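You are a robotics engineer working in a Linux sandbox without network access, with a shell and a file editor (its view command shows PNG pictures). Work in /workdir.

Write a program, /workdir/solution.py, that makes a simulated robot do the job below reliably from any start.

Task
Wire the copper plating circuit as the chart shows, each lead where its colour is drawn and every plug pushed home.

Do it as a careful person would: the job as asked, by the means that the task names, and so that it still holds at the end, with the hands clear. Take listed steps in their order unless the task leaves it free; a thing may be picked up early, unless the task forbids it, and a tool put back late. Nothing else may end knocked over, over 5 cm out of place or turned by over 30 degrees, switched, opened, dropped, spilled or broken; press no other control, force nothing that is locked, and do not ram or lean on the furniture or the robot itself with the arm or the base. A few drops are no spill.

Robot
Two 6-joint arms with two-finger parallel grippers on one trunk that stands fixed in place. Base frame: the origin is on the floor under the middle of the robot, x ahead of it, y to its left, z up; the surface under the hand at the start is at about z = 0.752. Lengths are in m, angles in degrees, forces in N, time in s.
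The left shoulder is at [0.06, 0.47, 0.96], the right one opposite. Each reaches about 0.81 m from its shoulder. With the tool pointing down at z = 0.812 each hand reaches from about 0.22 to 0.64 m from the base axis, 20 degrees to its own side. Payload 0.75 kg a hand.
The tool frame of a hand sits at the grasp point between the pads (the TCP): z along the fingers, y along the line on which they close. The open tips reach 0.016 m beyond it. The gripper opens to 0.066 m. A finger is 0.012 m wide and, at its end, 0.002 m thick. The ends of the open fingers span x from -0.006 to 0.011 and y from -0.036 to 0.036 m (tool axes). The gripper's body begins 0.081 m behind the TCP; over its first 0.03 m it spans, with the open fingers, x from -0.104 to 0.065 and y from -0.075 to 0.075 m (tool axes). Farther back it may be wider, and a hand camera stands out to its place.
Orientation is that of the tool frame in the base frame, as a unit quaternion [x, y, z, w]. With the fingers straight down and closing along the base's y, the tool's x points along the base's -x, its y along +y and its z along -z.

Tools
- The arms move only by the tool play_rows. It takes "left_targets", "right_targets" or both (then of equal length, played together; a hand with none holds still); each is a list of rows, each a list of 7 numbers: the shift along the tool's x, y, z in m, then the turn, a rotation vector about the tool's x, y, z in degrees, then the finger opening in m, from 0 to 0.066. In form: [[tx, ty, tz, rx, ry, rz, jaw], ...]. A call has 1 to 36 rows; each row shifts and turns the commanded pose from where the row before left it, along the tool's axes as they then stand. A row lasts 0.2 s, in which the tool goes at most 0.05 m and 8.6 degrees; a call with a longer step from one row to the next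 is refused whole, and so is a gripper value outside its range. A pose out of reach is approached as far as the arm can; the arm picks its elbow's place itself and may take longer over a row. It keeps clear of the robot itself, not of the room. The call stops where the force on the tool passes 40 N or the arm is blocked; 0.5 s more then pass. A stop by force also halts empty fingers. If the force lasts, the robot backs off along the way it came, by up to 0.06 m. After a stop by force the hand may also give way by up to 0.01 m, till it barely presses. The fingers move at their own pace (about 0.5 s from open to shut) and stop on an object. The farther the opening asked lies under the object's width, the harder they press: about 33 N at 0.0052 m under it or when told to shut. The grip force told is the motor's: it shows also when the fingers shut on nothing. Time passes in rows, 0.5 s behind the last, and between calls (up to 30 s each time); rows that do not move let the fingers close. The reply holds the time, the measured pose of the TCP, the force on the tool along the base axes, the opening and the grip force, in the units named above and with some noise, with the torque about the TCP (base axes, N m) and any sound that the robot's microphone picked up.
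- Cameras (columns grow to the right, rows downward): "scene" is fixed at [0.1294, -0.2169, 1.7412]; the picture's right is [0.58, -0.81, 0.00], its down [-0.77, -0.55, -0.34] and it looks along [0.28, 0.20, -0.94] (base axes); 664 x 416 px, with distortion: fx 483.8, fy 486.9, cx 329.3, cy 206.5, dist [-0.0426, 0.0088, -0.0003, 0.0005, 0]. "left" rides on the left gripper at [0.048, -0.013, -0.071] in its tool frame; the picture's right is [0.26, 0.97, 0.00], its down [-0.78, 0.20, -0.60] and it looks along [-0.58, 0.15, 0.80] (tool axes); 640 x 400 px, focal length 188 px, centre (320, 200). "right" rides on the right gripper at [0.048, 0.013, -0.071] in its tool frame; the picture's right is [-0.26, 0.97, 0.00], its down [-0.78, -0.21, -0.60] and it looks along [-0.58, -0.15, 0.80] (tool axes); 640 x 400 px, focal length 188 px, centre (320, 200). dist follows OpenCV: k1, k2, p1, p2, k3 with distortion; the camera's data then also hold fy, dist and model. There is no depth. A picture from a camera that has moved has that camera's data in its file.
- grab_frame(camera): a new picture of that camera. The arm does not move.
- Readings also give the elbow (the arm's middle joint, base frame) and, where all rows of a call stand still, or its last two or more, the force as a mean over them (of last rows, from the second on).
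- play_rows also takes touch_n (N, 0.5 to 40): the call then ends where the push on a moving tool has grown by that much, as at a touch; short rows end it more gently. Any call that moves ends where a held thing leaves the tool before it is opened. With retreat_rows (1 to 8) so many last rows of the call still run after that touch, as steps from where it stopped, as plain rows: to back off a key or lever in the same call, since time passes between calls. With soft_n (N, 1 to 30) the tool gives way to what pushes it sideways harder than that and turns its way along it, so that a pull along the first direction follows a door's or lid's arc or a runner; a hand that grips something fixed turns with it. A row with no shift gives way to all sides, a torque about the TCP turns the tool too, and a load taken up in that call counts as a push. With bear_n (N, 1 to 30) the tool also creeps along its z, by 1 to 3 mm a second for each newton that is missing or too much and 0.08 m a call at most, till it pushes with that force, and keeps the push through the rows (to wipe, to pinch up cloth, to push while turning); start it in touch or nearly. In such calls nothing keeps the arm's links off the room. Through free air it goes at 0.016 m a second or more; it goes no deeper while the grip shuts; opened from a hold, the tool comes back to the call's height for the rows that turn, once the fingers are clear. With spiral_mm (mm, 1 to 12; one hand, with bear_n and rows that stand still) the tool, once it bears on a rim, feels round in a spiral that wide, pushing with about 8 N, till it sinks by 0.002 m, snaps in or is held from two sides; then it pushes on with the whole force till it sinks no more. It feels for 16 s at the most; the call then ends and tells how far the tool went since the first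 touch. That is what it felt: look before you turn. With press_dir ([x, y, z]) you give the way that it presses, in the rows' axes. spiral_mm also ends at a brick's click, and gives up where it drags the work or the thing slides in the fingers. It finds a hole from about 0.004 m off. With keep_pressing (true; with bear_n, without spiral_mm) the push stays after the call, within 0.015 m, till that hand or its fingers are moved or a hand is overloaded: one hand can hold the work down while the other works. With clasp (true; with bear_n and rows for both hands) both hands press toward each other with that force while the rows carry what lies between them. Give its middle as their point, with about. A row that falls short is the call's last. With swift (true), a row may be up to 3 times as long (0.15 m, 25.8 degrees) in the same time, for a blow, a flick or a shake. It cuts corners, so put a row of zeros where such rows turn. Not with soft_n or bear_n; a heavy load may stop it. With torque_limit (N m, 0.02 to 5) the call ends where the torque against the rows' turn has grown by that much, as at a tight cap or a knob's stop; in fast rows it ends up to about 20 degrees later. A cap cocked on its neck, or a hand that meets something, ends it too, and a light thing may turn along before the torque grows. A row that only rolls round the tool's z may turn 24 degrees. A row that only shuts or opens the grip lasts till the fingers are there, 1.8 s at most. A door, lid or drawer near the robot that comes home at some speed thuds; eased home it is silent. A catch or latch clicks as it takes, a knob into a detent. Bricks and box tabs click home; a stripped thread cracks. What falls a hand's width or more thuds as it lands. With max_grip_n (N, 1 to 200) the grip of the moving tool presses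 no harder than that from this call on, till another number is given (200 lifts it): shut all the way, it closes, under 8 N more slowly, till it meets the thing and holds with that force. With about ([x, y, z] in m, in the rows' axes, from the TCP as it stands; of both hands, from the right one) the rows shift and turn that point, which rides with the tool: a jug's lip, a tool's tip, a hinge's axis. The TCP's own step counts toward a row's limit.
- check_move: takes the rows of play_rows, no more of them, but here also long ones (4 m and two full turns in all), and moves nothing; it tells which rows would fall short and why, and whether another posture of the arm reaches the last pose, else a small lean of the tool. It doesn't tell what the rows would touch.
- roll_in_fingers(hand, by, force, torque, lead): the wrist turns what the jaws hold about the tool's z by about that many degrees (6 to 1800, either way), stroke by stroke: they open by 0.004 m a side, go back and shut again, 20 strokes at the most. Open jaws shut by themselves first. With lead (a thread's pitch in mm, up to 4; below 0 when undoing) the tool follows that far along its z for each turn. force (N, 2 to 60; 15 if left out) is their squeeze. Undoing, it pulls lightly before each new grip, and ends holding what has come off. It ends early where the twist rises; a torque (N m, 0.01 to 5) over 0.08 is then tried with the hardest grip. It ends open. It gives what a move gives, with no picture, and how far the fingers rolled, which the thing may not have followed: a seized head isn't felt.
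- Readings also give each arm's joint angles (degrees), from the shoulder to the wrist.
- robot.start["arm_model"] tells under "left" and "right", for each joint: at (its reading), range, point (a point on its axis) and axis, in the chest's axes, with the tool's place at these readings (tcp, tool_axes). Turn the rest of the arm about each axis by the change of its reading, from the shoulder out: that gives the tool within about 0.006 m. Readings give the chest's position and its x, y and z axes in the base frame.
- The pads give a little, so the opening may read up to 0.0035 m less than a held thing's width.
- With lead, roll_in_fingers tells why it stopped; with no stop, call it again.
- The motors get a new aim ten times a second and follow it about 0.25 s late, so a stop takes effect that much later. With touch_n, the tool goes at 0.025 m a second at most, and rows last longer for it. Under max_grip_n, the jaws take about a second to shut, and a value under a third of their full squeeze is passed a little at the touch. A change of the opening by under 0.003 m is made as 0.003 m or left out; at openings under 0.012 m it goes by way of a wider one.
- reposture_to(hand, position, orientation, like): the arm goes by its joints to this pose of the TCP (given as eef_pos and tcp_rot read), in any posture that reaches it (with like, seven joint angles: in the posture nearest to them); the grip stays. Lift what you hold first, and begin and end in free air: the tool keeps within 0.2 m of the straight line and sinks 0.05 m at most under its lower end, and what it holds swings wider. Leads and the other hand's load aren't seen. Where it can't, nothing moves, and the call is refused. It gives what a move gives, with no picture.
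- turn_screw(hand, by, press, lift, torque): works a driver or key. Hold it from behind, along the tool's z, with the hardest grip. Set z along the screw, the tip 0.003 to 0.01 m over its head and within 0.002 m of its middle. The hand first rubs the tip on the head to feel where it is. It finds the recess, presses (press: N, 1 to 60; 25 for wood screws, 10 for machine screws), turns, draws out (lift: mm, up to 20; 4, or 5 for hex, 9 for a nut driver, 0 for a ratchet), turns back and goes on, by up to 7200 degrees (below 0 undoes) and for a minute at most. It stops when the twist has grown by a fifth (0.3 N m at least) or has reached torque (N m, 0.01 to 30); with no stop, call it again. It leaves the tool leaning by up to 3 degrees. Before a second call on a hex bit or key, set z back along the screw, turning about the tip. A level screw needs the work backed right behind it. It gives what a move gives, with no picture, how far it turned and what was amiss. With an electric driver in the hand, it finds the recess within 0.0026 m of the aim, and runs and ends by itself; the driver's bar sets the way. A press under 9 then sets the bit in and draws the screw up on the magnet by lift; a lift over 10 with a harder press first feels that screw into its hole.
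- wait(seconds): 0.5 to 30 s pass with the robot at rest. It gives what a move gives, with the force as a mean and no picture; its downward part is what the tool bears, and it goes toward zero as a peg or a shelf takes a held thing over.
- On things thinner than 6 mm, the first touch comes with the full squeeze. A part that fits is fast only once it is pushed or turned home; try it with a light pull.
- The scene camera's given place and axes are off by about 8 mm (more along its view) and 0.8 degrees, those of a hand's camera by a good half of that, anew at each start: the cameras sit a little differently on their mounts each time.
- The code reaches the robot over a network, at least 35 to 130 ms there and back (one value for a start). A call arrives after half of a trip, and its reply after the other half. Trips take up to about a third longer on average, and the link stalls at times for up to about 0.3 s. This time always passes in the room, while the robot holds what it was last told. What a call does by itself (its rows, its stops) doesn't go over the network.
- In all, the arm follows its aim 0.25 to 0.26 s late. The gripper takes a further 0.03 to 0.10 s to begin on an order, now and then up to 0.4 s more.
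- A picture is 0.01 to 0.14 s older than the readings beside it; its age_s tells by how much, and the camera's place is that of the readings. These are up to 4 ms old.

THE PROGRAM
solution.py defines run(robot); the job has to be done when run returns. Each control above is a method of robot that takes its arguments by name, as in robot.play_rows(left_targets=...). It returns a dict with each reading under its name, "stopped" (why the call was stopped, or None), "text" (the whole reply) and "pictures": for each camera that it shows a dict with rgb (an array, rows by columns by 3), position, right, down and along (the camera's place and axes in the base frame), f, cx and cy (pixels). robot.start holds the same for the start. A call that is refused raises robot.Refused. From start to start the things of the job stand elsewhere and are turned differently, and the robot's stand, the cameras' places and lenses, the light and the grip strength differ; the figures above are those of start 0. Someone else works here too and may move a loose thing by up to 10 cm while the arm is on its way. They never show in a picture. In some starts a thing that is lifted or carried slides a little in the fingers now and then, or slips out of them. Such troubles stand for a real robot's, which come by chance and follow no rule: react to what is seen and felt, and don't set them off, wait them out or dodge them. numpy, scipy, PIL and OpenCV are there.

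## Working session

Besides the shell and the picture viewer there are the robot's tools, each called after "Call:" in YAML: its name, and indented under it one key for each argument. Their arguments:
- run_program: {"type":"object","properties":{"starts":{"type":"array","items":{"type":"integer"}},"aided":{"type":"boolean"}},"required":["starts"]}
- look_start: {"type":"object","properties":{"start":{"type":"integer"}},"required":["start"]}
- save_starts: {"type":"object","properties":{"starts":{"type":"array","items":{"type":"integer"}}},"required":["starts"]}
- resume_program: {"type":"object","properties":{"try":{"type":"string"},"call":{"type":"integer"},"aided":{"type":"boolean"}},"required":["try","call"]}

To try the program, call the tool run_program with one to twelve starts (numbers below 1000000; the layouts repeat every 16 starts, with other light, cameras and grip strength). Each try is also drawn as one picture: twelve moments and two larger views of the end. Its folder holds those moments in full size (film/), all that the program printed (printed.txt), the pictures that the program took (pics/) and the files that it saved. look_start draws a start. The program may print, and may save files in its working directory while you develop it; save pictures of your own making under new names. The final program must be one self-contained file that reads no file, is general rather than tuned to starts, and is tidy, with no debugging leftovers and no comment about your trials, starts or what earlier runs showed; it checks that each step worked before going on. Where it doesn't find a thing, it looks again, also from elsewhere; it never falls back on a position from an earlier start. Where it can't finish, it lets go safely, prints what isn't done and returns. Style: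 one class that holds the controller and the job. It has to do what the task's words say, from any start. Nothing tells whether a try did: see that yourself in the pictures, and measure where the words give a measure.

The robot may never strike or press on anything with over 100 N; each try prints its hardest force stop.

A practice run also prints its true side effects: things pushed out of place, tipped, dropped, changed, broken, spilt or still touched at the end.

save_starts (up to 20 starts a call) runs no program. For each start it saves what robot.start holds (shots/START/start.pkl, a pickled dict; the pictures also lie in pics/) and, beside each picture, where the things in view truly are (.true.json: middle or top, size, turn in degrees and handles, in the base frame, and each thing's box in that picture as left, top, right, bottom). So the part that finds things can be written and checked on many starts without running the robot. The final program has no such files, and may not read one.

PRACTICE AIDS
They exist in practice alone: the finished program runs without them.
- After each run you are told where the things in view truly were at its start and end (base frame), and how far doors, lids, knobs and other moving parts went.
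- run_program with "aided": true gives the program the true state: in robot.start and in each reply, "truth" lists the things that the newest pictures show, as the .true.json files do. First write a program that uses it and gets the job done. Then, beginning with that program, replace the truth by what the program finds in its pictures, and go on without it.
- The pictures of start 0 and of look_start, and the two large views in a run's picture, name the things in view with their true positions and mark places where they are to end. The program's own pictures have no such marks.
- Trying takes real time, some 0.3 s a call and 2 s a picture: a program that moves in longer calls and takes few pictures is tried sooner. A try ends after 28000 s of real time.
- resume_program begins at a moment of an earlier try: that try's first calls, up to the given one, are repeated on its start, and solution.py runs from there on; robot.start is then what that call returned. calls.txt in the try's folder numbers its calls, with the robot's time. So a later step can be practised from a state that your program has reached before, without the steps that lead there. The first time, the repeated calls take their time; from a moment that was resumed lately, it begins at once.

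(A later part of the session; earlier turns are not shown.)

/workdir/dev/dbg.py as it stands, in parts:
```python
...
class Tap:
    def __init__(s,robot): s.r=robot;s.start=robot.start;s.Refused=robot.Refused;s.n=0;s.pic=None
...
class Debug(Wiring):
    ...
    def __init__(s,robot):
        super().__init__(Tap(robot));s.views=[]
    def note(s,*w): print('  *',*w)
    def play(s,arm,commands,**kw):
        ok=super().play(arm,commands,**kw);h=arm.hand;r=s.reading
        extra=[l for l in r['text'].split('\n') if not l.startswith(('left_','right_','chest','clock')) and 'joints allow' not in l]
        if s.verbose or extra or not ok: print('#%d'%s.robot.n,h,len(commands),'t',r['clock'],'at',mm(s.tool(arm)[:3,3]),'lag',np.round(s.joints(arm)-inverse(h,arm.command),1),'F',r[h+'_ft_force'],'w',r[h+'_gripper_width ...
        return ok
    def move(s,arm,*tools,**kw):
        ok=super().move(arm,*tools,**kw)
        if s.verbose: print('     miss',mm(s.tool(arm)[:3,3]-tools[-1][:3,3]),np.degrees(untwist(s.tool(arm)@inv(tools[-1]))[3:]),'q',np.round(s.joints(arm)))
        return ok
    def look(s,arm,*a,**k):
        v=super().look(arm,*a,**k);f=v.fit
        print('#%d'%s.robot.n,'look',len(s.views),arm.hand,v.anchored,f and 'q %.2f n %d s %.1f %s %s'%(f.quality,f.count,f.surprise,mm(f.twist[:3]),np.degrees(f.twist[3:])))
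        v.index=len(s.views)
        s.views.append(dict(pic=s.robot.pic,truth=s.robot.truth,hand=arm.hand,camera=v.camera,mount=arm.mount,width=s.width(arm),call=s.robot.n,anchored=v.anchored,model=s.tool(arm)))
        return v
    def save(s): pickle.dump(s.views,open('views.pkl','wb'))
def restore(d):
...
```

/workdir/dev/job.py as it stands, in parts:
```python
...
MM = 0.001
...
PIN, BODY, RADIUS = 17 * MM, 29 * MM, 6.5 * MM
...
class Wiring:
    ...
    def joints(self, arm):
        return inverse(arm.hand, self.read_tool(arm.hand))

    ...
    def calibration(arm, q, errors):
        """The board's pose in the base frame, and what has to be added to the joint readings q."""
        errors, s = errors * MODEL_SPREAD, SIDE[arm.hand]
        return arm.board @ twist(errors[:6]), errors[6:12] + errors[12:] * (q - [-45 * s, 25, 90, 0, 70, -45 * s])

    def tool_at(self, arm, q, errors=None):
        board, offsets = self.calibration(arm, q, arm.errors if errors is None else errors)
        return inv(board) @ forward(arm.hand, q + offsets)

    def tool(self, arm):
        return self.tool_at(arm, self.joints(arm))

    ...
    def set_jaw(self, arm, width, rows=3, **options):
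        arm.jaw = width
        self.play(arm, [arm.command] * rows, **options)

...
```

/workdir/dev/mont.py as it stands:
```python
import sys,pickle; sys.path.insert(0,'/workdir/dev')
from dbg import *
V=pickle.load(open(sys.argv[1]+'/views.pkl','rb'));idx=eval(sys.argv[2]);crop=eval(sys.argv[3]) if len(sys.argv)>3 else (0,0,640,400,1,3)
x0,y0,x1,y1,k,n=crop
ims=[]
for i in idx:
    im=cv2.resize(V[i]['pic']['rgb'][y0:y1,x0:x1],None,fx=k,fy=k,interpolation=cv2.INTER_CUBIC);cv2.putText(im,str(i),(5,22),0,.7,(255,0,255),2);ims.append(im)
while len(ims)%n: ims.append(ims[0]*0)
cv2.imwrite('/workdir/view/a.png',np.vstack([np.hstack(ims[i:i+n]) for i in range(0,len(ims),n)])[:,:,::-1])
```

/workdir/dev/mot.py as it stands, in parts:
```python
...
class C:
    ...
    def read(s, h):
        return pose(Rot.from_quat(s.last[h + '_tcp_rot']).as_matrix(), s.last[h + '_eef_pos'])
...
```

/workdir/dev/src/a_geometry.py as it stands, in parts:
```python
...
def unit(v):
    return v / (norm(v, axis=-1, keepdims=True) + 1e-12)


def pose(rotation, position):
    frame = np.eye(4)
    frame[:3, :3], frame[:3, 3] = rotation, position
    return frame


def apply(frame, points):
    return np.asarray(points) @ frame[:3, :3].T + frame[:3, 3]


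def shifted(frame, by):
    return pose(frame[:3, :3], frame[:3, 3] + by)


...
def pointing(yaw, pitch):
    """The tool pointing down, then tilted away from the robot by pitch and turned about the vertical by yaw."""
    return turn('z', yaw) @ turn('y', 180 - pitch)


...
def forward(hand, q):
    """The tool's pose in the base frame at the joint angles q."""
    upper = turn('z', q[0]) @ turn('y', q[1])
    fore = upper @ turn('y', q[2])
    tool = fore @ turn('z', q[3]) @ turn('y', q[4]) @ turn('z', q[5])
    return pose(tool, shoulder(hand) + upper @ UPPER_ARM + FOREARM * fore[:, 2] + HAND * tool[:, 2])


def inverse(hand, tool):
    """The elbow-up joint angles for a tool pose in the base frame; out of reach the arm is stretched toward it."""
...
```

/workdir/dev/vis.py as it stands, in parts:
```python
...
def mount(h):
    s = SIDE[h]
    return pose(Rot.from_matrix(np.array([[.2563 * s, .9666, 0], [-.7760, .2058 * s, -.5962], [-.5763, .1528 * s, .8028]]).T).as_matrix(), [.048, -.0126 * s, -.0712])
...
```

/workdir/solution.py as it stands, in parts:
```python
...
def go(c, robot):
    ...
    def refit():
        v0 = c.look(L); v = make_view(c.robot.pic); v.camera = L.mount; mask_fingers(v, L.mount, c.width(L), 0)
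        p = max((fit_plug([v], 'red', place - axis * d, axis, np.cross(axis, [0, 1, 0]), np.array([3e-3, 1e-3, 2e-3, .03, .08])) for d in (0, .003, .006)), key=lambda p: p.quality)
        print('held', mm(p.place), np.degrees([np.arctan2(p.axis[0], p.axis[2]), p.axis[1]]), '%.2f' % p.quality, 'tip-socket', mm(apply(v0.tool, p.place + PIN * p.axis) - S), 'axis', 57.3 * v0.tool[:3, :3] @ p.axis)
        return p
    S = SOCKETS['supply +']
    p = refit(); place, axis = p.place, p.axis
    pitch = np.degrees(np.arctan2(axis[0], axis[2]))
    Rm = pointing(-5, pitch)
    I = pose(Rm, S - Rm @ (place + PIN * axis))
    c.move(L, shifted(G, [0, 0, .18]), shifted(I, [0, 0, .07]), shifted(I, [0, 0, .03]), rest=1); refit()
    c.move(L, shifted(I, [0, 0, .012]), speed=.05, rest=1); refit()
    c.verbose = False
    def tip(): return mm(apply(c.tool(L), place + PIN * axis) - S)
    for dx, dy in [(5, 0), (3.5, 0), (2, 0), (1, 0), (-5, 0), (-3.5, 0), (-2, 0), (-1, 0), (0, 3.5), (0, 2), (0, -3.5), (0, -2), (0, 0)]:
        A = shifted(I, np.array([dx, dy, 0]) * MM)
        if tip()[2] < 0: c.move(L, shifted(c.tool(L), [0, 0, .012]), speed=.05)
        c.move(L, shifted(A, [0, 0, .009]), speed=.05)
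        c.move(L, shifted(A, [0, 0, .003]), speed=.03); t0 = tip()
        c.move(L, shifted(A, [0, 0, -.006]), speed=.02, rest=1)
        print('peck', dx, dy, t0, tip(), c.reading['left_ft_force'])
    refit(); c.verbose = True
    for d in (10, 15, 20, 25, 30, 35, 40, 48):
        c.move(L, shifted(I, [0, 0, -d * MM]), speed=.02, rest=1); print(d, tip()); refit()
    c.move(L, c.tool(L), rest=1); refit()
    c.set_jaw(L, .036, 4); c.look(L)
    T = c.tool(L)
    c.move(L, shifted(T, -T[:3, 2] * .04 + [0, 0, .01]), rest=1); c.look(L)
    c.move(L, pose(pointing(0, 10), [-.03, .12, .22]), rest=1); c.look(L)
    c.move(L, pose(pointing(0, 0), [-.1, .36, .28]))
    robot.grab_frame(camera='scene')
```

View /workdir/view/b.png

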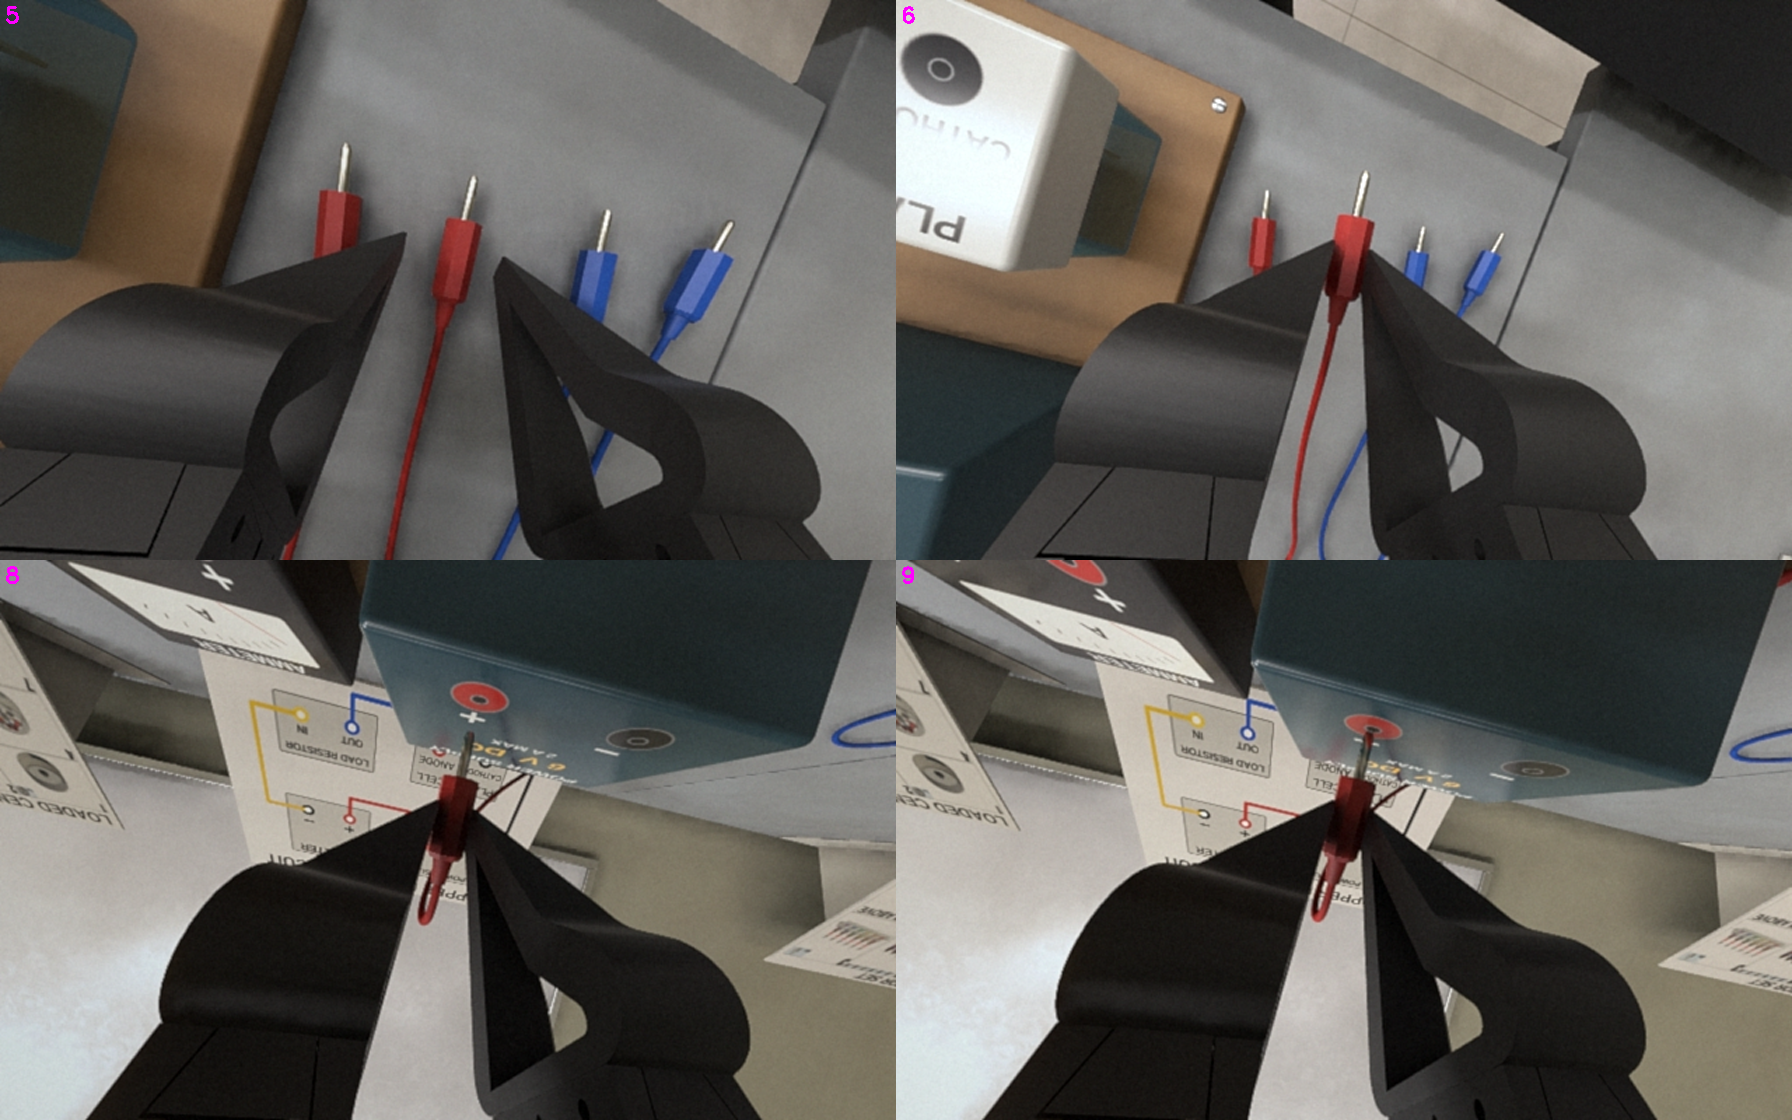

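View /workdir/view/a.png

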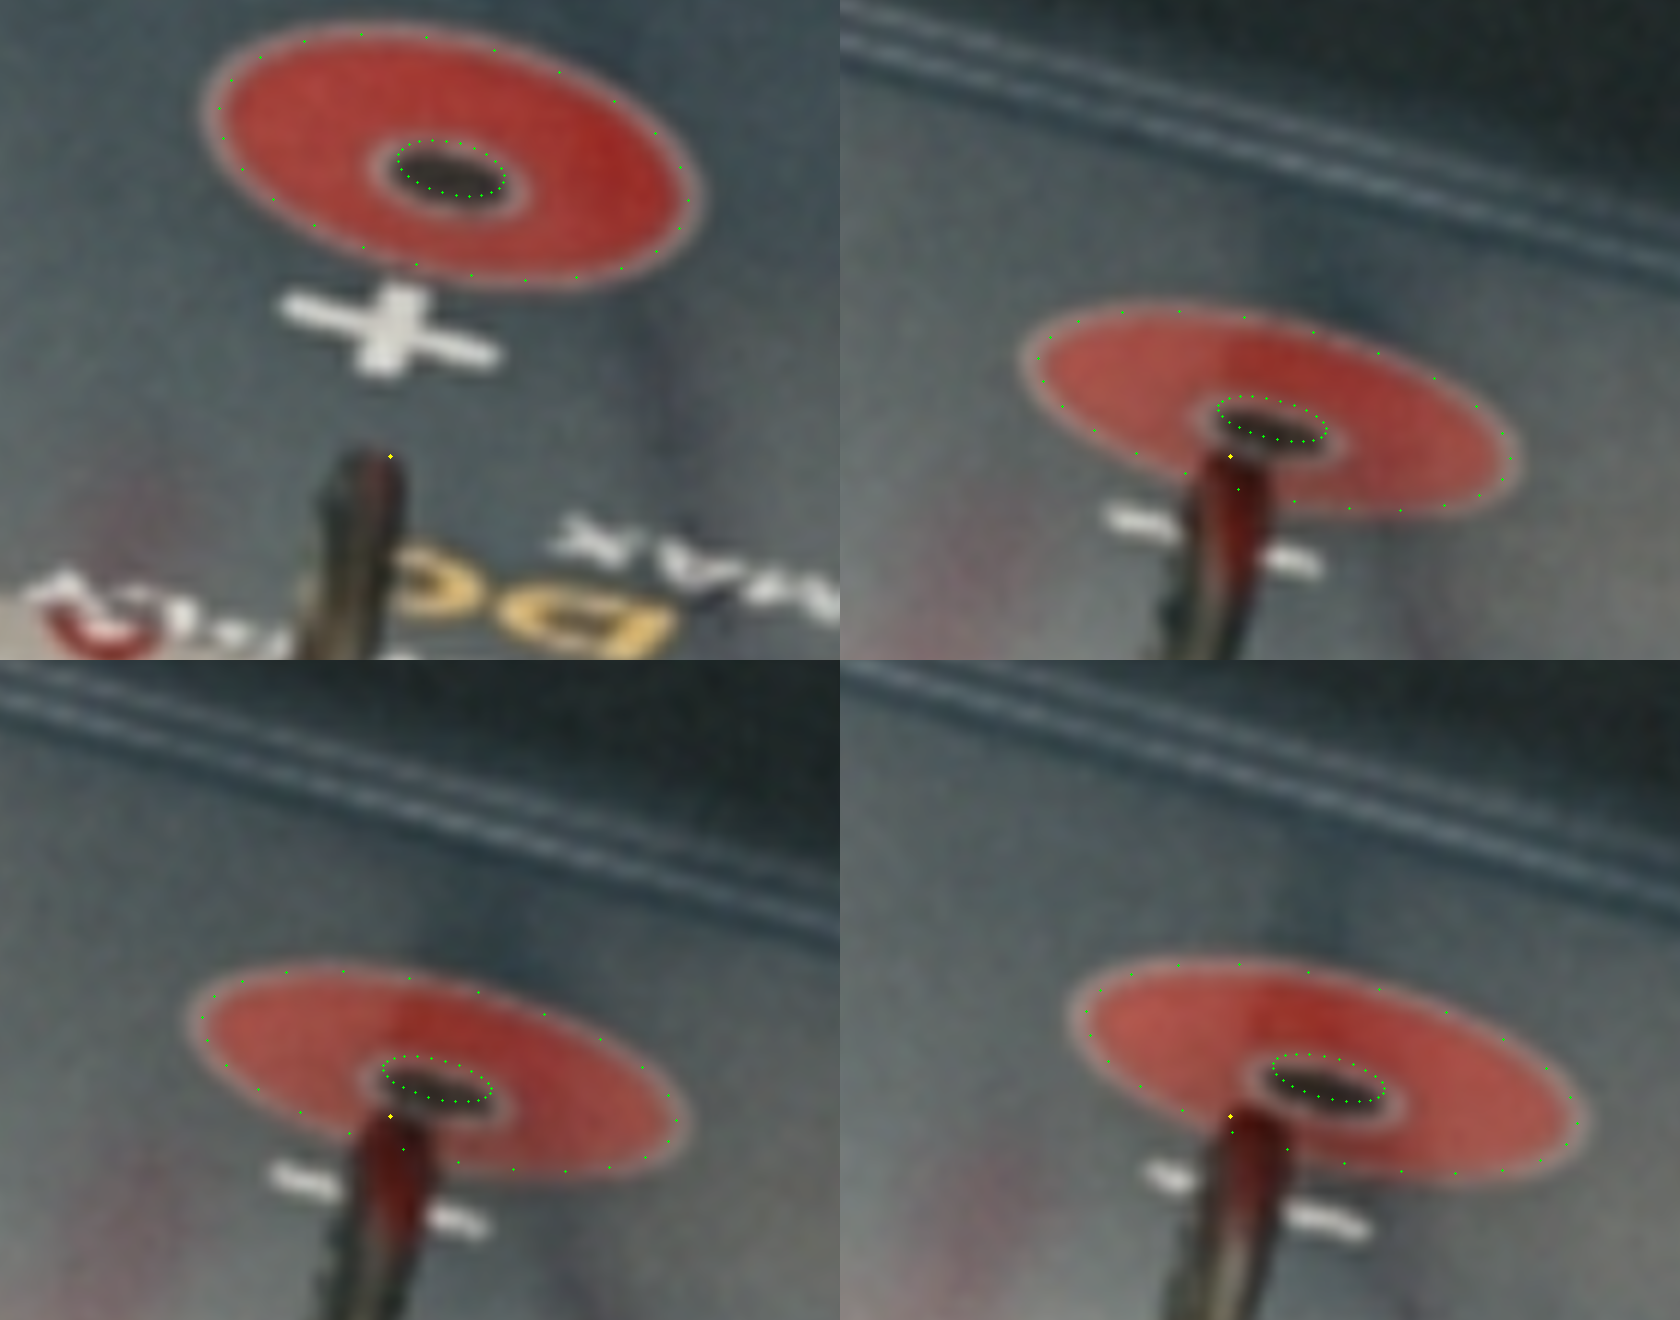

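```bash
cd /workdir; python3 - <<'E'
s=open('dev/dbg.py').read()
s=s.replace("super().__init__(Tap(robot));s.views=[]","super().__init__(Tap(robot));s.views=[];s.hist=[]")
s=s.replace("        extra=[l","        s.hist.append(dict(n=s.robot.n,hand=h,command=arm.command,q=s.joints(arm),qc=inverse(h,arm.command),tool=s.tool(arm),r={k:v for k,v in r.items() if k not in('pictures','truth')}))\n        extra=[l")
s=s.replace("def save(s): pickle.dump(s.views,open('views.pkl','wb'))","def save(s): pickle.dump(s.views,open('views.pkl','wb'));pickle.dump(s.hist,open('hist.pkl','wb'))")
open('dev/dbg.py','w').write(s)
s=open('solution.py').read()
head=s[:s.index("    c.verbose = False")]
open('dev/head5.py','w').write(head)
open('solution.py','w').write(head+'''    c.verbose = False
    np.set_printoptions(precision=2)
    T = place + PIN * axis; T = T + unit(T - L.mount[:3, 3]) * 2.3 * MM + [0, -.3 * MM, 0]
    def tip(q=None): return (apply(c.tool_at(L, c.joints(L) if q is None else q), T) - S) * 1000
    def qc(): return inverse('left', L.command)
    def jog(dq, n=1, rest=0):
        q0 = qc(); c.play(L, [forward('left', q0 + np.array(dq) * min(1, (i + 1) / n)) for i in range(n + rest)])
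    def jac():
        q = c.joints(L); return np.stack([(tip(q + e * .01) - tip(q)) * 100 for e in np.eye(6)], 1)
    print(jac())
    c.move(L, shifted(I, [0, 0, .025]), speed=.05)
    for j in range(5):
        q0 = c.joints(L); out = []
        st = [.06, .15, .1, .1, .1][j]
        for sgn in [1] * 10 + [-1] * 16 + [1] * 6:
            jog(np.eye(6)[j] * sgn * st); out.append((qc()[j] - q0[j], c.joints(L)[j] - q0[j]))
        print('joint', j, 'others', c.joints(L) - q0); print(np.array(out).T)
    I = pose(Rm, S - Rm @ T)
    def state(): return 'tip %s lag %s F %s T %s' % (tip(), c.joints(L) - qc(), c.reading['left_ft_force'], c.reading['left_wrist_torque'])
    for dx, dy in [(0, 4), (0, 0), (0, 0), (-1, 0), (1, 0), (0, 1), (0, -1), (-2, 0), (0, 0)]:
        A = shifted(I, np.array([dx, dy, 0]) * MM)
        c.move(L, shifted(c.tool(L), [0, 0, .012]), speed=.05)
        J = jac(); d = J[:, 1] / J[2, 1]
        c.move(L, shifted(A, d * .009), speed=.05)
        c.move(L, shifted(A, d * .004), speed=.03)
        for k in range(4):
            t = tip(); e = (t - d * t[2])[:2] - [dx, dy]
            if norm(e) < .5: break
            c.move(L, shifted(A, d * t[2] * MM), speed=.03)
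        print('peck', dx, dy, 'tries', k, 'land', e + [dx, dy], state())
        for k in range(5):
            jog([0, .3, 0, 0, 0, 0]); print('    ', state())
        refit()
        if tip()[2] < -2: break
    for k in range(14):
        t = tip(); jog(np.linalg.lstsq(np.r_[jac(), [[0,0,0,0,0,1]]], [-t[0] * .5, -t[1] * .5, -3, 0], rcond=None)[0] * 0)
        cmd = L.command; B = c.calibration(L, c.joints(L), L.errors)[0][:3, :3]
        c.play(L, [shifted(cmd, B @ [-t[0] * MM * .7, -t[1] * MM * .7, -3.5 * MM])] * 2); print('push', state())
        if k % 2: refit()
        if c.reading['left_ft_force'][2] > 28: break
    c.verbose = True
    c.move(L, c.tool(L), rest=1); refit()
    c.set_jaw(L, .036, 4); c.look(L)
    T = c.tool(L)
    c.move(L, shifted(T, -T[:3, 2] * .04 + [0, 0, .01]), rest=1); c.look(L)
    c.move(L, pose(pointing(0, 10), [-.03, .12, .22]), rest=1); c.look(L)
    c.move(L, pose(pointing(0, 0), [-.1, .36, .28]))
    robot.grab_frame(camera='scene')
''')
E
sed -i 's/t = tip(); jog(np.linalg.lstsq.*$/t = tip()/' solution.py; tail -20 solution.py
```

```text
            c.move(L, shifted(A, d * t[2] * MM), speed=.03)
        print('peck', dx, dy, 'tries', k, 'land', e + [dx, dy], state())
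        for k in range(5):
            jog([0, .3, 0, 0, 0, 0]); print('    ', state())
        refit()
        if tip()[2] < -2: break
    for k in range(14):
        t = tip()
        cmd = L.command; B = c.calibration(L, c.joints(L), L.errors)[0][:3, :3]
        c.play(L, [shifted(cmd, B @ [-t[0] * MM * .7, -t[1] * MM * .7, -3.5 * MM])] * 2); print('push', state())
        if k % 2: refit()
        if c.reading['left_ft_force'][2] > 28: break
    c.verbose = True
    c.move(L, c.tool(L), rest=1); refit()
    c.set_jaw(L, .036, 4); c.look(L)
    T = c.tool(L)
    c.move(L, shifted(T, -T[:3, 2] * .04 + [0, 0, .01]), rest=1); c.look(L)
    c.move(L, pose(pointing(0, 10), [-.03, .12, .22]), rest=1); c.look(L)
    c.move(L, pose(pointing(0, 0), [-.1, .36, .28]))
    robot.grab_frame(camera='scene')
```

Call:
run_program:
  starts: [5]
  aided: true

```text
start 5: the program ran to its end; ended at 273 s after 317 calls; force stops 0; side effects: none; picture: runs/007_start5/film.png
truly, at the start (base frame, m): red test lead middle [0.48, 0.239, 0.743]; red banana plug middle [0.335, 0.242, 0.747], turned -83.0 degrees; red banana plug middle [0.341, 0.2, 0.747], turned -78.0 degrees; yellow test lead middle [0.427, -0.249, 0.743]; yellow banana plug middle [0.292, -0.195, 0.747], turned -103.0 degrees; yellow banana plug middle [0.282, -0.237, 0.747], turned -103.0 degrees; blue test lead middle [0.46, 0.329, 0.743]; blue banana plug middle [0.31, 0.347, 0.747], turned -97.0 degrees; blue banana plug middle [0.326, 0.3, 0.747], turned -80.0 degrees; black test lead middle [0.485, -0.354, 0.742]; black banana plug middle [0.359, -0.302, 0.747], turned -118.0 degrees; black banana plug middle [0.338, -0.341, 0.747], turned -118.0 degrees; centrifuge rotor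 middle [0.335, -0.475, 0.761], turned -90.0 degrees
truly, at the end (base frame, m): red test lead middle [0.516, 0.12, 0.784]; red banana plug middle [0.463, 0.057, 0.831], turned 21.0 degrees; red banana plug middle [0.339, 0.184, 0.747], turned 78.0 degrees; yellow test lead middle [0.427, -0.249, 0.743]; yellow banana plug middle [0.292, -0.195, 0.747], turned -103.0 degrees; yellow banana plug middle [0.282, -0.237, 0.747], turned -103.0 degrees; blue test lead middle [0.46, 0.329, 0.743]; blue banana plug middle [0.31, 0.347, 0.747], turned -97.0 degrees; blue banana plug middle [0.326, 0.3, 0.747], turned -80.0 degrees; black test lead middle [0.485, -0.354, 0.742]; black banana plug middle [0.359, -0.302, 0.747], turned -118.0 degrees; black banana plug middle [0.338, -0.341, 0.747], turned -118.0 degrees; centrifuge rotor middle [0.335, -0.475, 0.761], turned -90.0 degrees; centrifuge lid middle [0.555, -0.475, 0.777], turned -90.0 degrees; red bottle cap middle [0.515, 0.588, 0.76], turned -90.0 degrees; bench centrifuge middle [0.445, -0.675, 0.796], turned -90.0 degrees
 lag [ 0.36 -2.81 -1.91  1.61  0.56  0.69] F [4.2, -4.5, 22.1] T [-0.16, -0.18, -0.1]
push tip [ 1.98 -1.96 -0.21] lag [ 0.34 -2.96 -2.27  1.35  0.81  0.89] F [4.7, -5.5, 23.2] T [-0.22, -0.21, -0.07]
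#301 look 22 left True q 0.40 n 251 s 0.1 [ 0.   0.  -0.3] [-0.03  0.02 -0.02]
held [17.  -0.4 17.3] [60.14  0.77] 0.61 tip-socket [-0.9 -1.7  1.2] axis [  2.46  -1.48 -57.23]
push tip [-1.43 -1.8  -2.77] lag [ 0.09 -3.19 -2.09  1.18  0.94  0.87] F [1.3, -3.7, 22.5] T [-0.13, -0.16, -0.07]
push tip [-1.52 -1.86 -3.09] lag [-0.06 -3.66 -1.84  1.27  0.91  0.72] F [0.4, -3.1, 23.5] T [-0.11, -0.25, 0.02]
#304 look 23 left True q 0.42 n 263 s 0.1 [ 0.3 -0.2 -0.2] [-0.03  0.06 -0.02]
held [14.7 -0.5 16.2] [58.69  0.12] 0.63 tip-socket [-3.8 -1.6  0.6] axis [  3.9   -2.69 -57.1 ]
push tip [-1.39 -2.02 -3.31] lag [-0.24 -4.08 -1.73  1.17  0.97  0.8 ] F [-3.1, -0.9, 24.2] T [-0.04, -0.25, 0.14]
push tip [ 0.01 -1.96 -3.9 ] lag [-0.35 -4.26 -1.85  1.19  1.23  0.8 ] F [-3.3, -0.8, 24.7] T [-0.04, -0.29, 0.17]
#307 look 24 left True q 0.42 n 262 s 0.1 [ 0.1 -0.1 -0.3] [-0.    0.04 -0.  ]
held [13.9 -0.4 15.5] [59.08  0.55] 0.57 tip-socket [-2.7 -1.6  0.9] axis [  3.99  -2.59 -57.1 ]
#308 left 2 t 262.4 at [ 36.4  52.9 117.4] lag [-0.3 -1.2 -0.9 -0.2  0.6  1.1] F [-3.8, 1.7, 7.4] w 0.0122 31.1   
     miss [ 0.1 -0.1  0. ] [-0.16  0.36  0.29] q [ -60.   38.   95.   91.   46. -128.]
#309 look 25 left True q 0.39 n 260 s 0.4 [ 0.1 -0.2  0.2] [-0.07  0.07 -0.16]
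held [13.8 -0.4 15.5] [59.52  0.62] 0.58 tip-socket [-2.4 -1.7  1. ] axis [  3.29  -2.77 -57.14]
#310 left 4 t 264.3 at [ 37.3  56.8 108.9] lag [ 0.  -0.6 -0.7 -0.2  0.3  0.5] F [-0.7, -1.2, 1.9] w 0.0361 0.1   
#311 look 26 left True q 0.37 n 271 s 0.2 [ 0.3 -0.2  0.2] [-0.07  0.07  0.05]
#312 left 3 t 265.8 at [  2.5  63.9 133. ] lag [ 0.4  1.6 -0.6 -0.  -0.3  0.3] F [3.5, -4.5, -3.9] w 0.0361 0.1   
     miss [ 0.3  2.8 -4.5] [0.95 0.38 0.09] q [ -63.   33.  101.   88.   49. -126.]
#313 look 27 left True q 0.40 n 305 s 0.2 [0.4 0.2 0.1] [-0.01  0.05  0.08]
#314 left 16 t 269.8 at [-28.9 121.  220.1] lag [ 0.1  1.7 -0.7  0.1 -0.1 -0.1] F [4.3, -5.9, -0.5] w 0.0361 0.0   
     miss [1.1 1.  0.1] [0.04 0.26 0.01] q [-49.  21.  80.   6.  74. -51.]
#315 look 28 left True q 0.56 n 482 s 0.1 [ 0.1  0.2 -0.1] [0.07 0.01 0.05]
#316 left 9 t 272.6 at [-101.4  360.1  283.9] lag [ 0.   0.9 -0.6 -0.1 -0.4  0.2] F [4.7, -2.2, 1.1] w 0.0361 0.0   
     miss [-1.4  0.1  3.9] [-0.76 -0.57 -0.26] q [-22. -15. 112.  -2.  83. -22.]
```

```bash
cd /workdir; sed -n '/#23 look/,/#308/p' runs/007_start5/printed.txt | cut -c1-230;  python3 dev/mont.py runs/007_start5 "range(9,29)" "(295,75,385,165,4,5)"
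```

```text
(no output)
```

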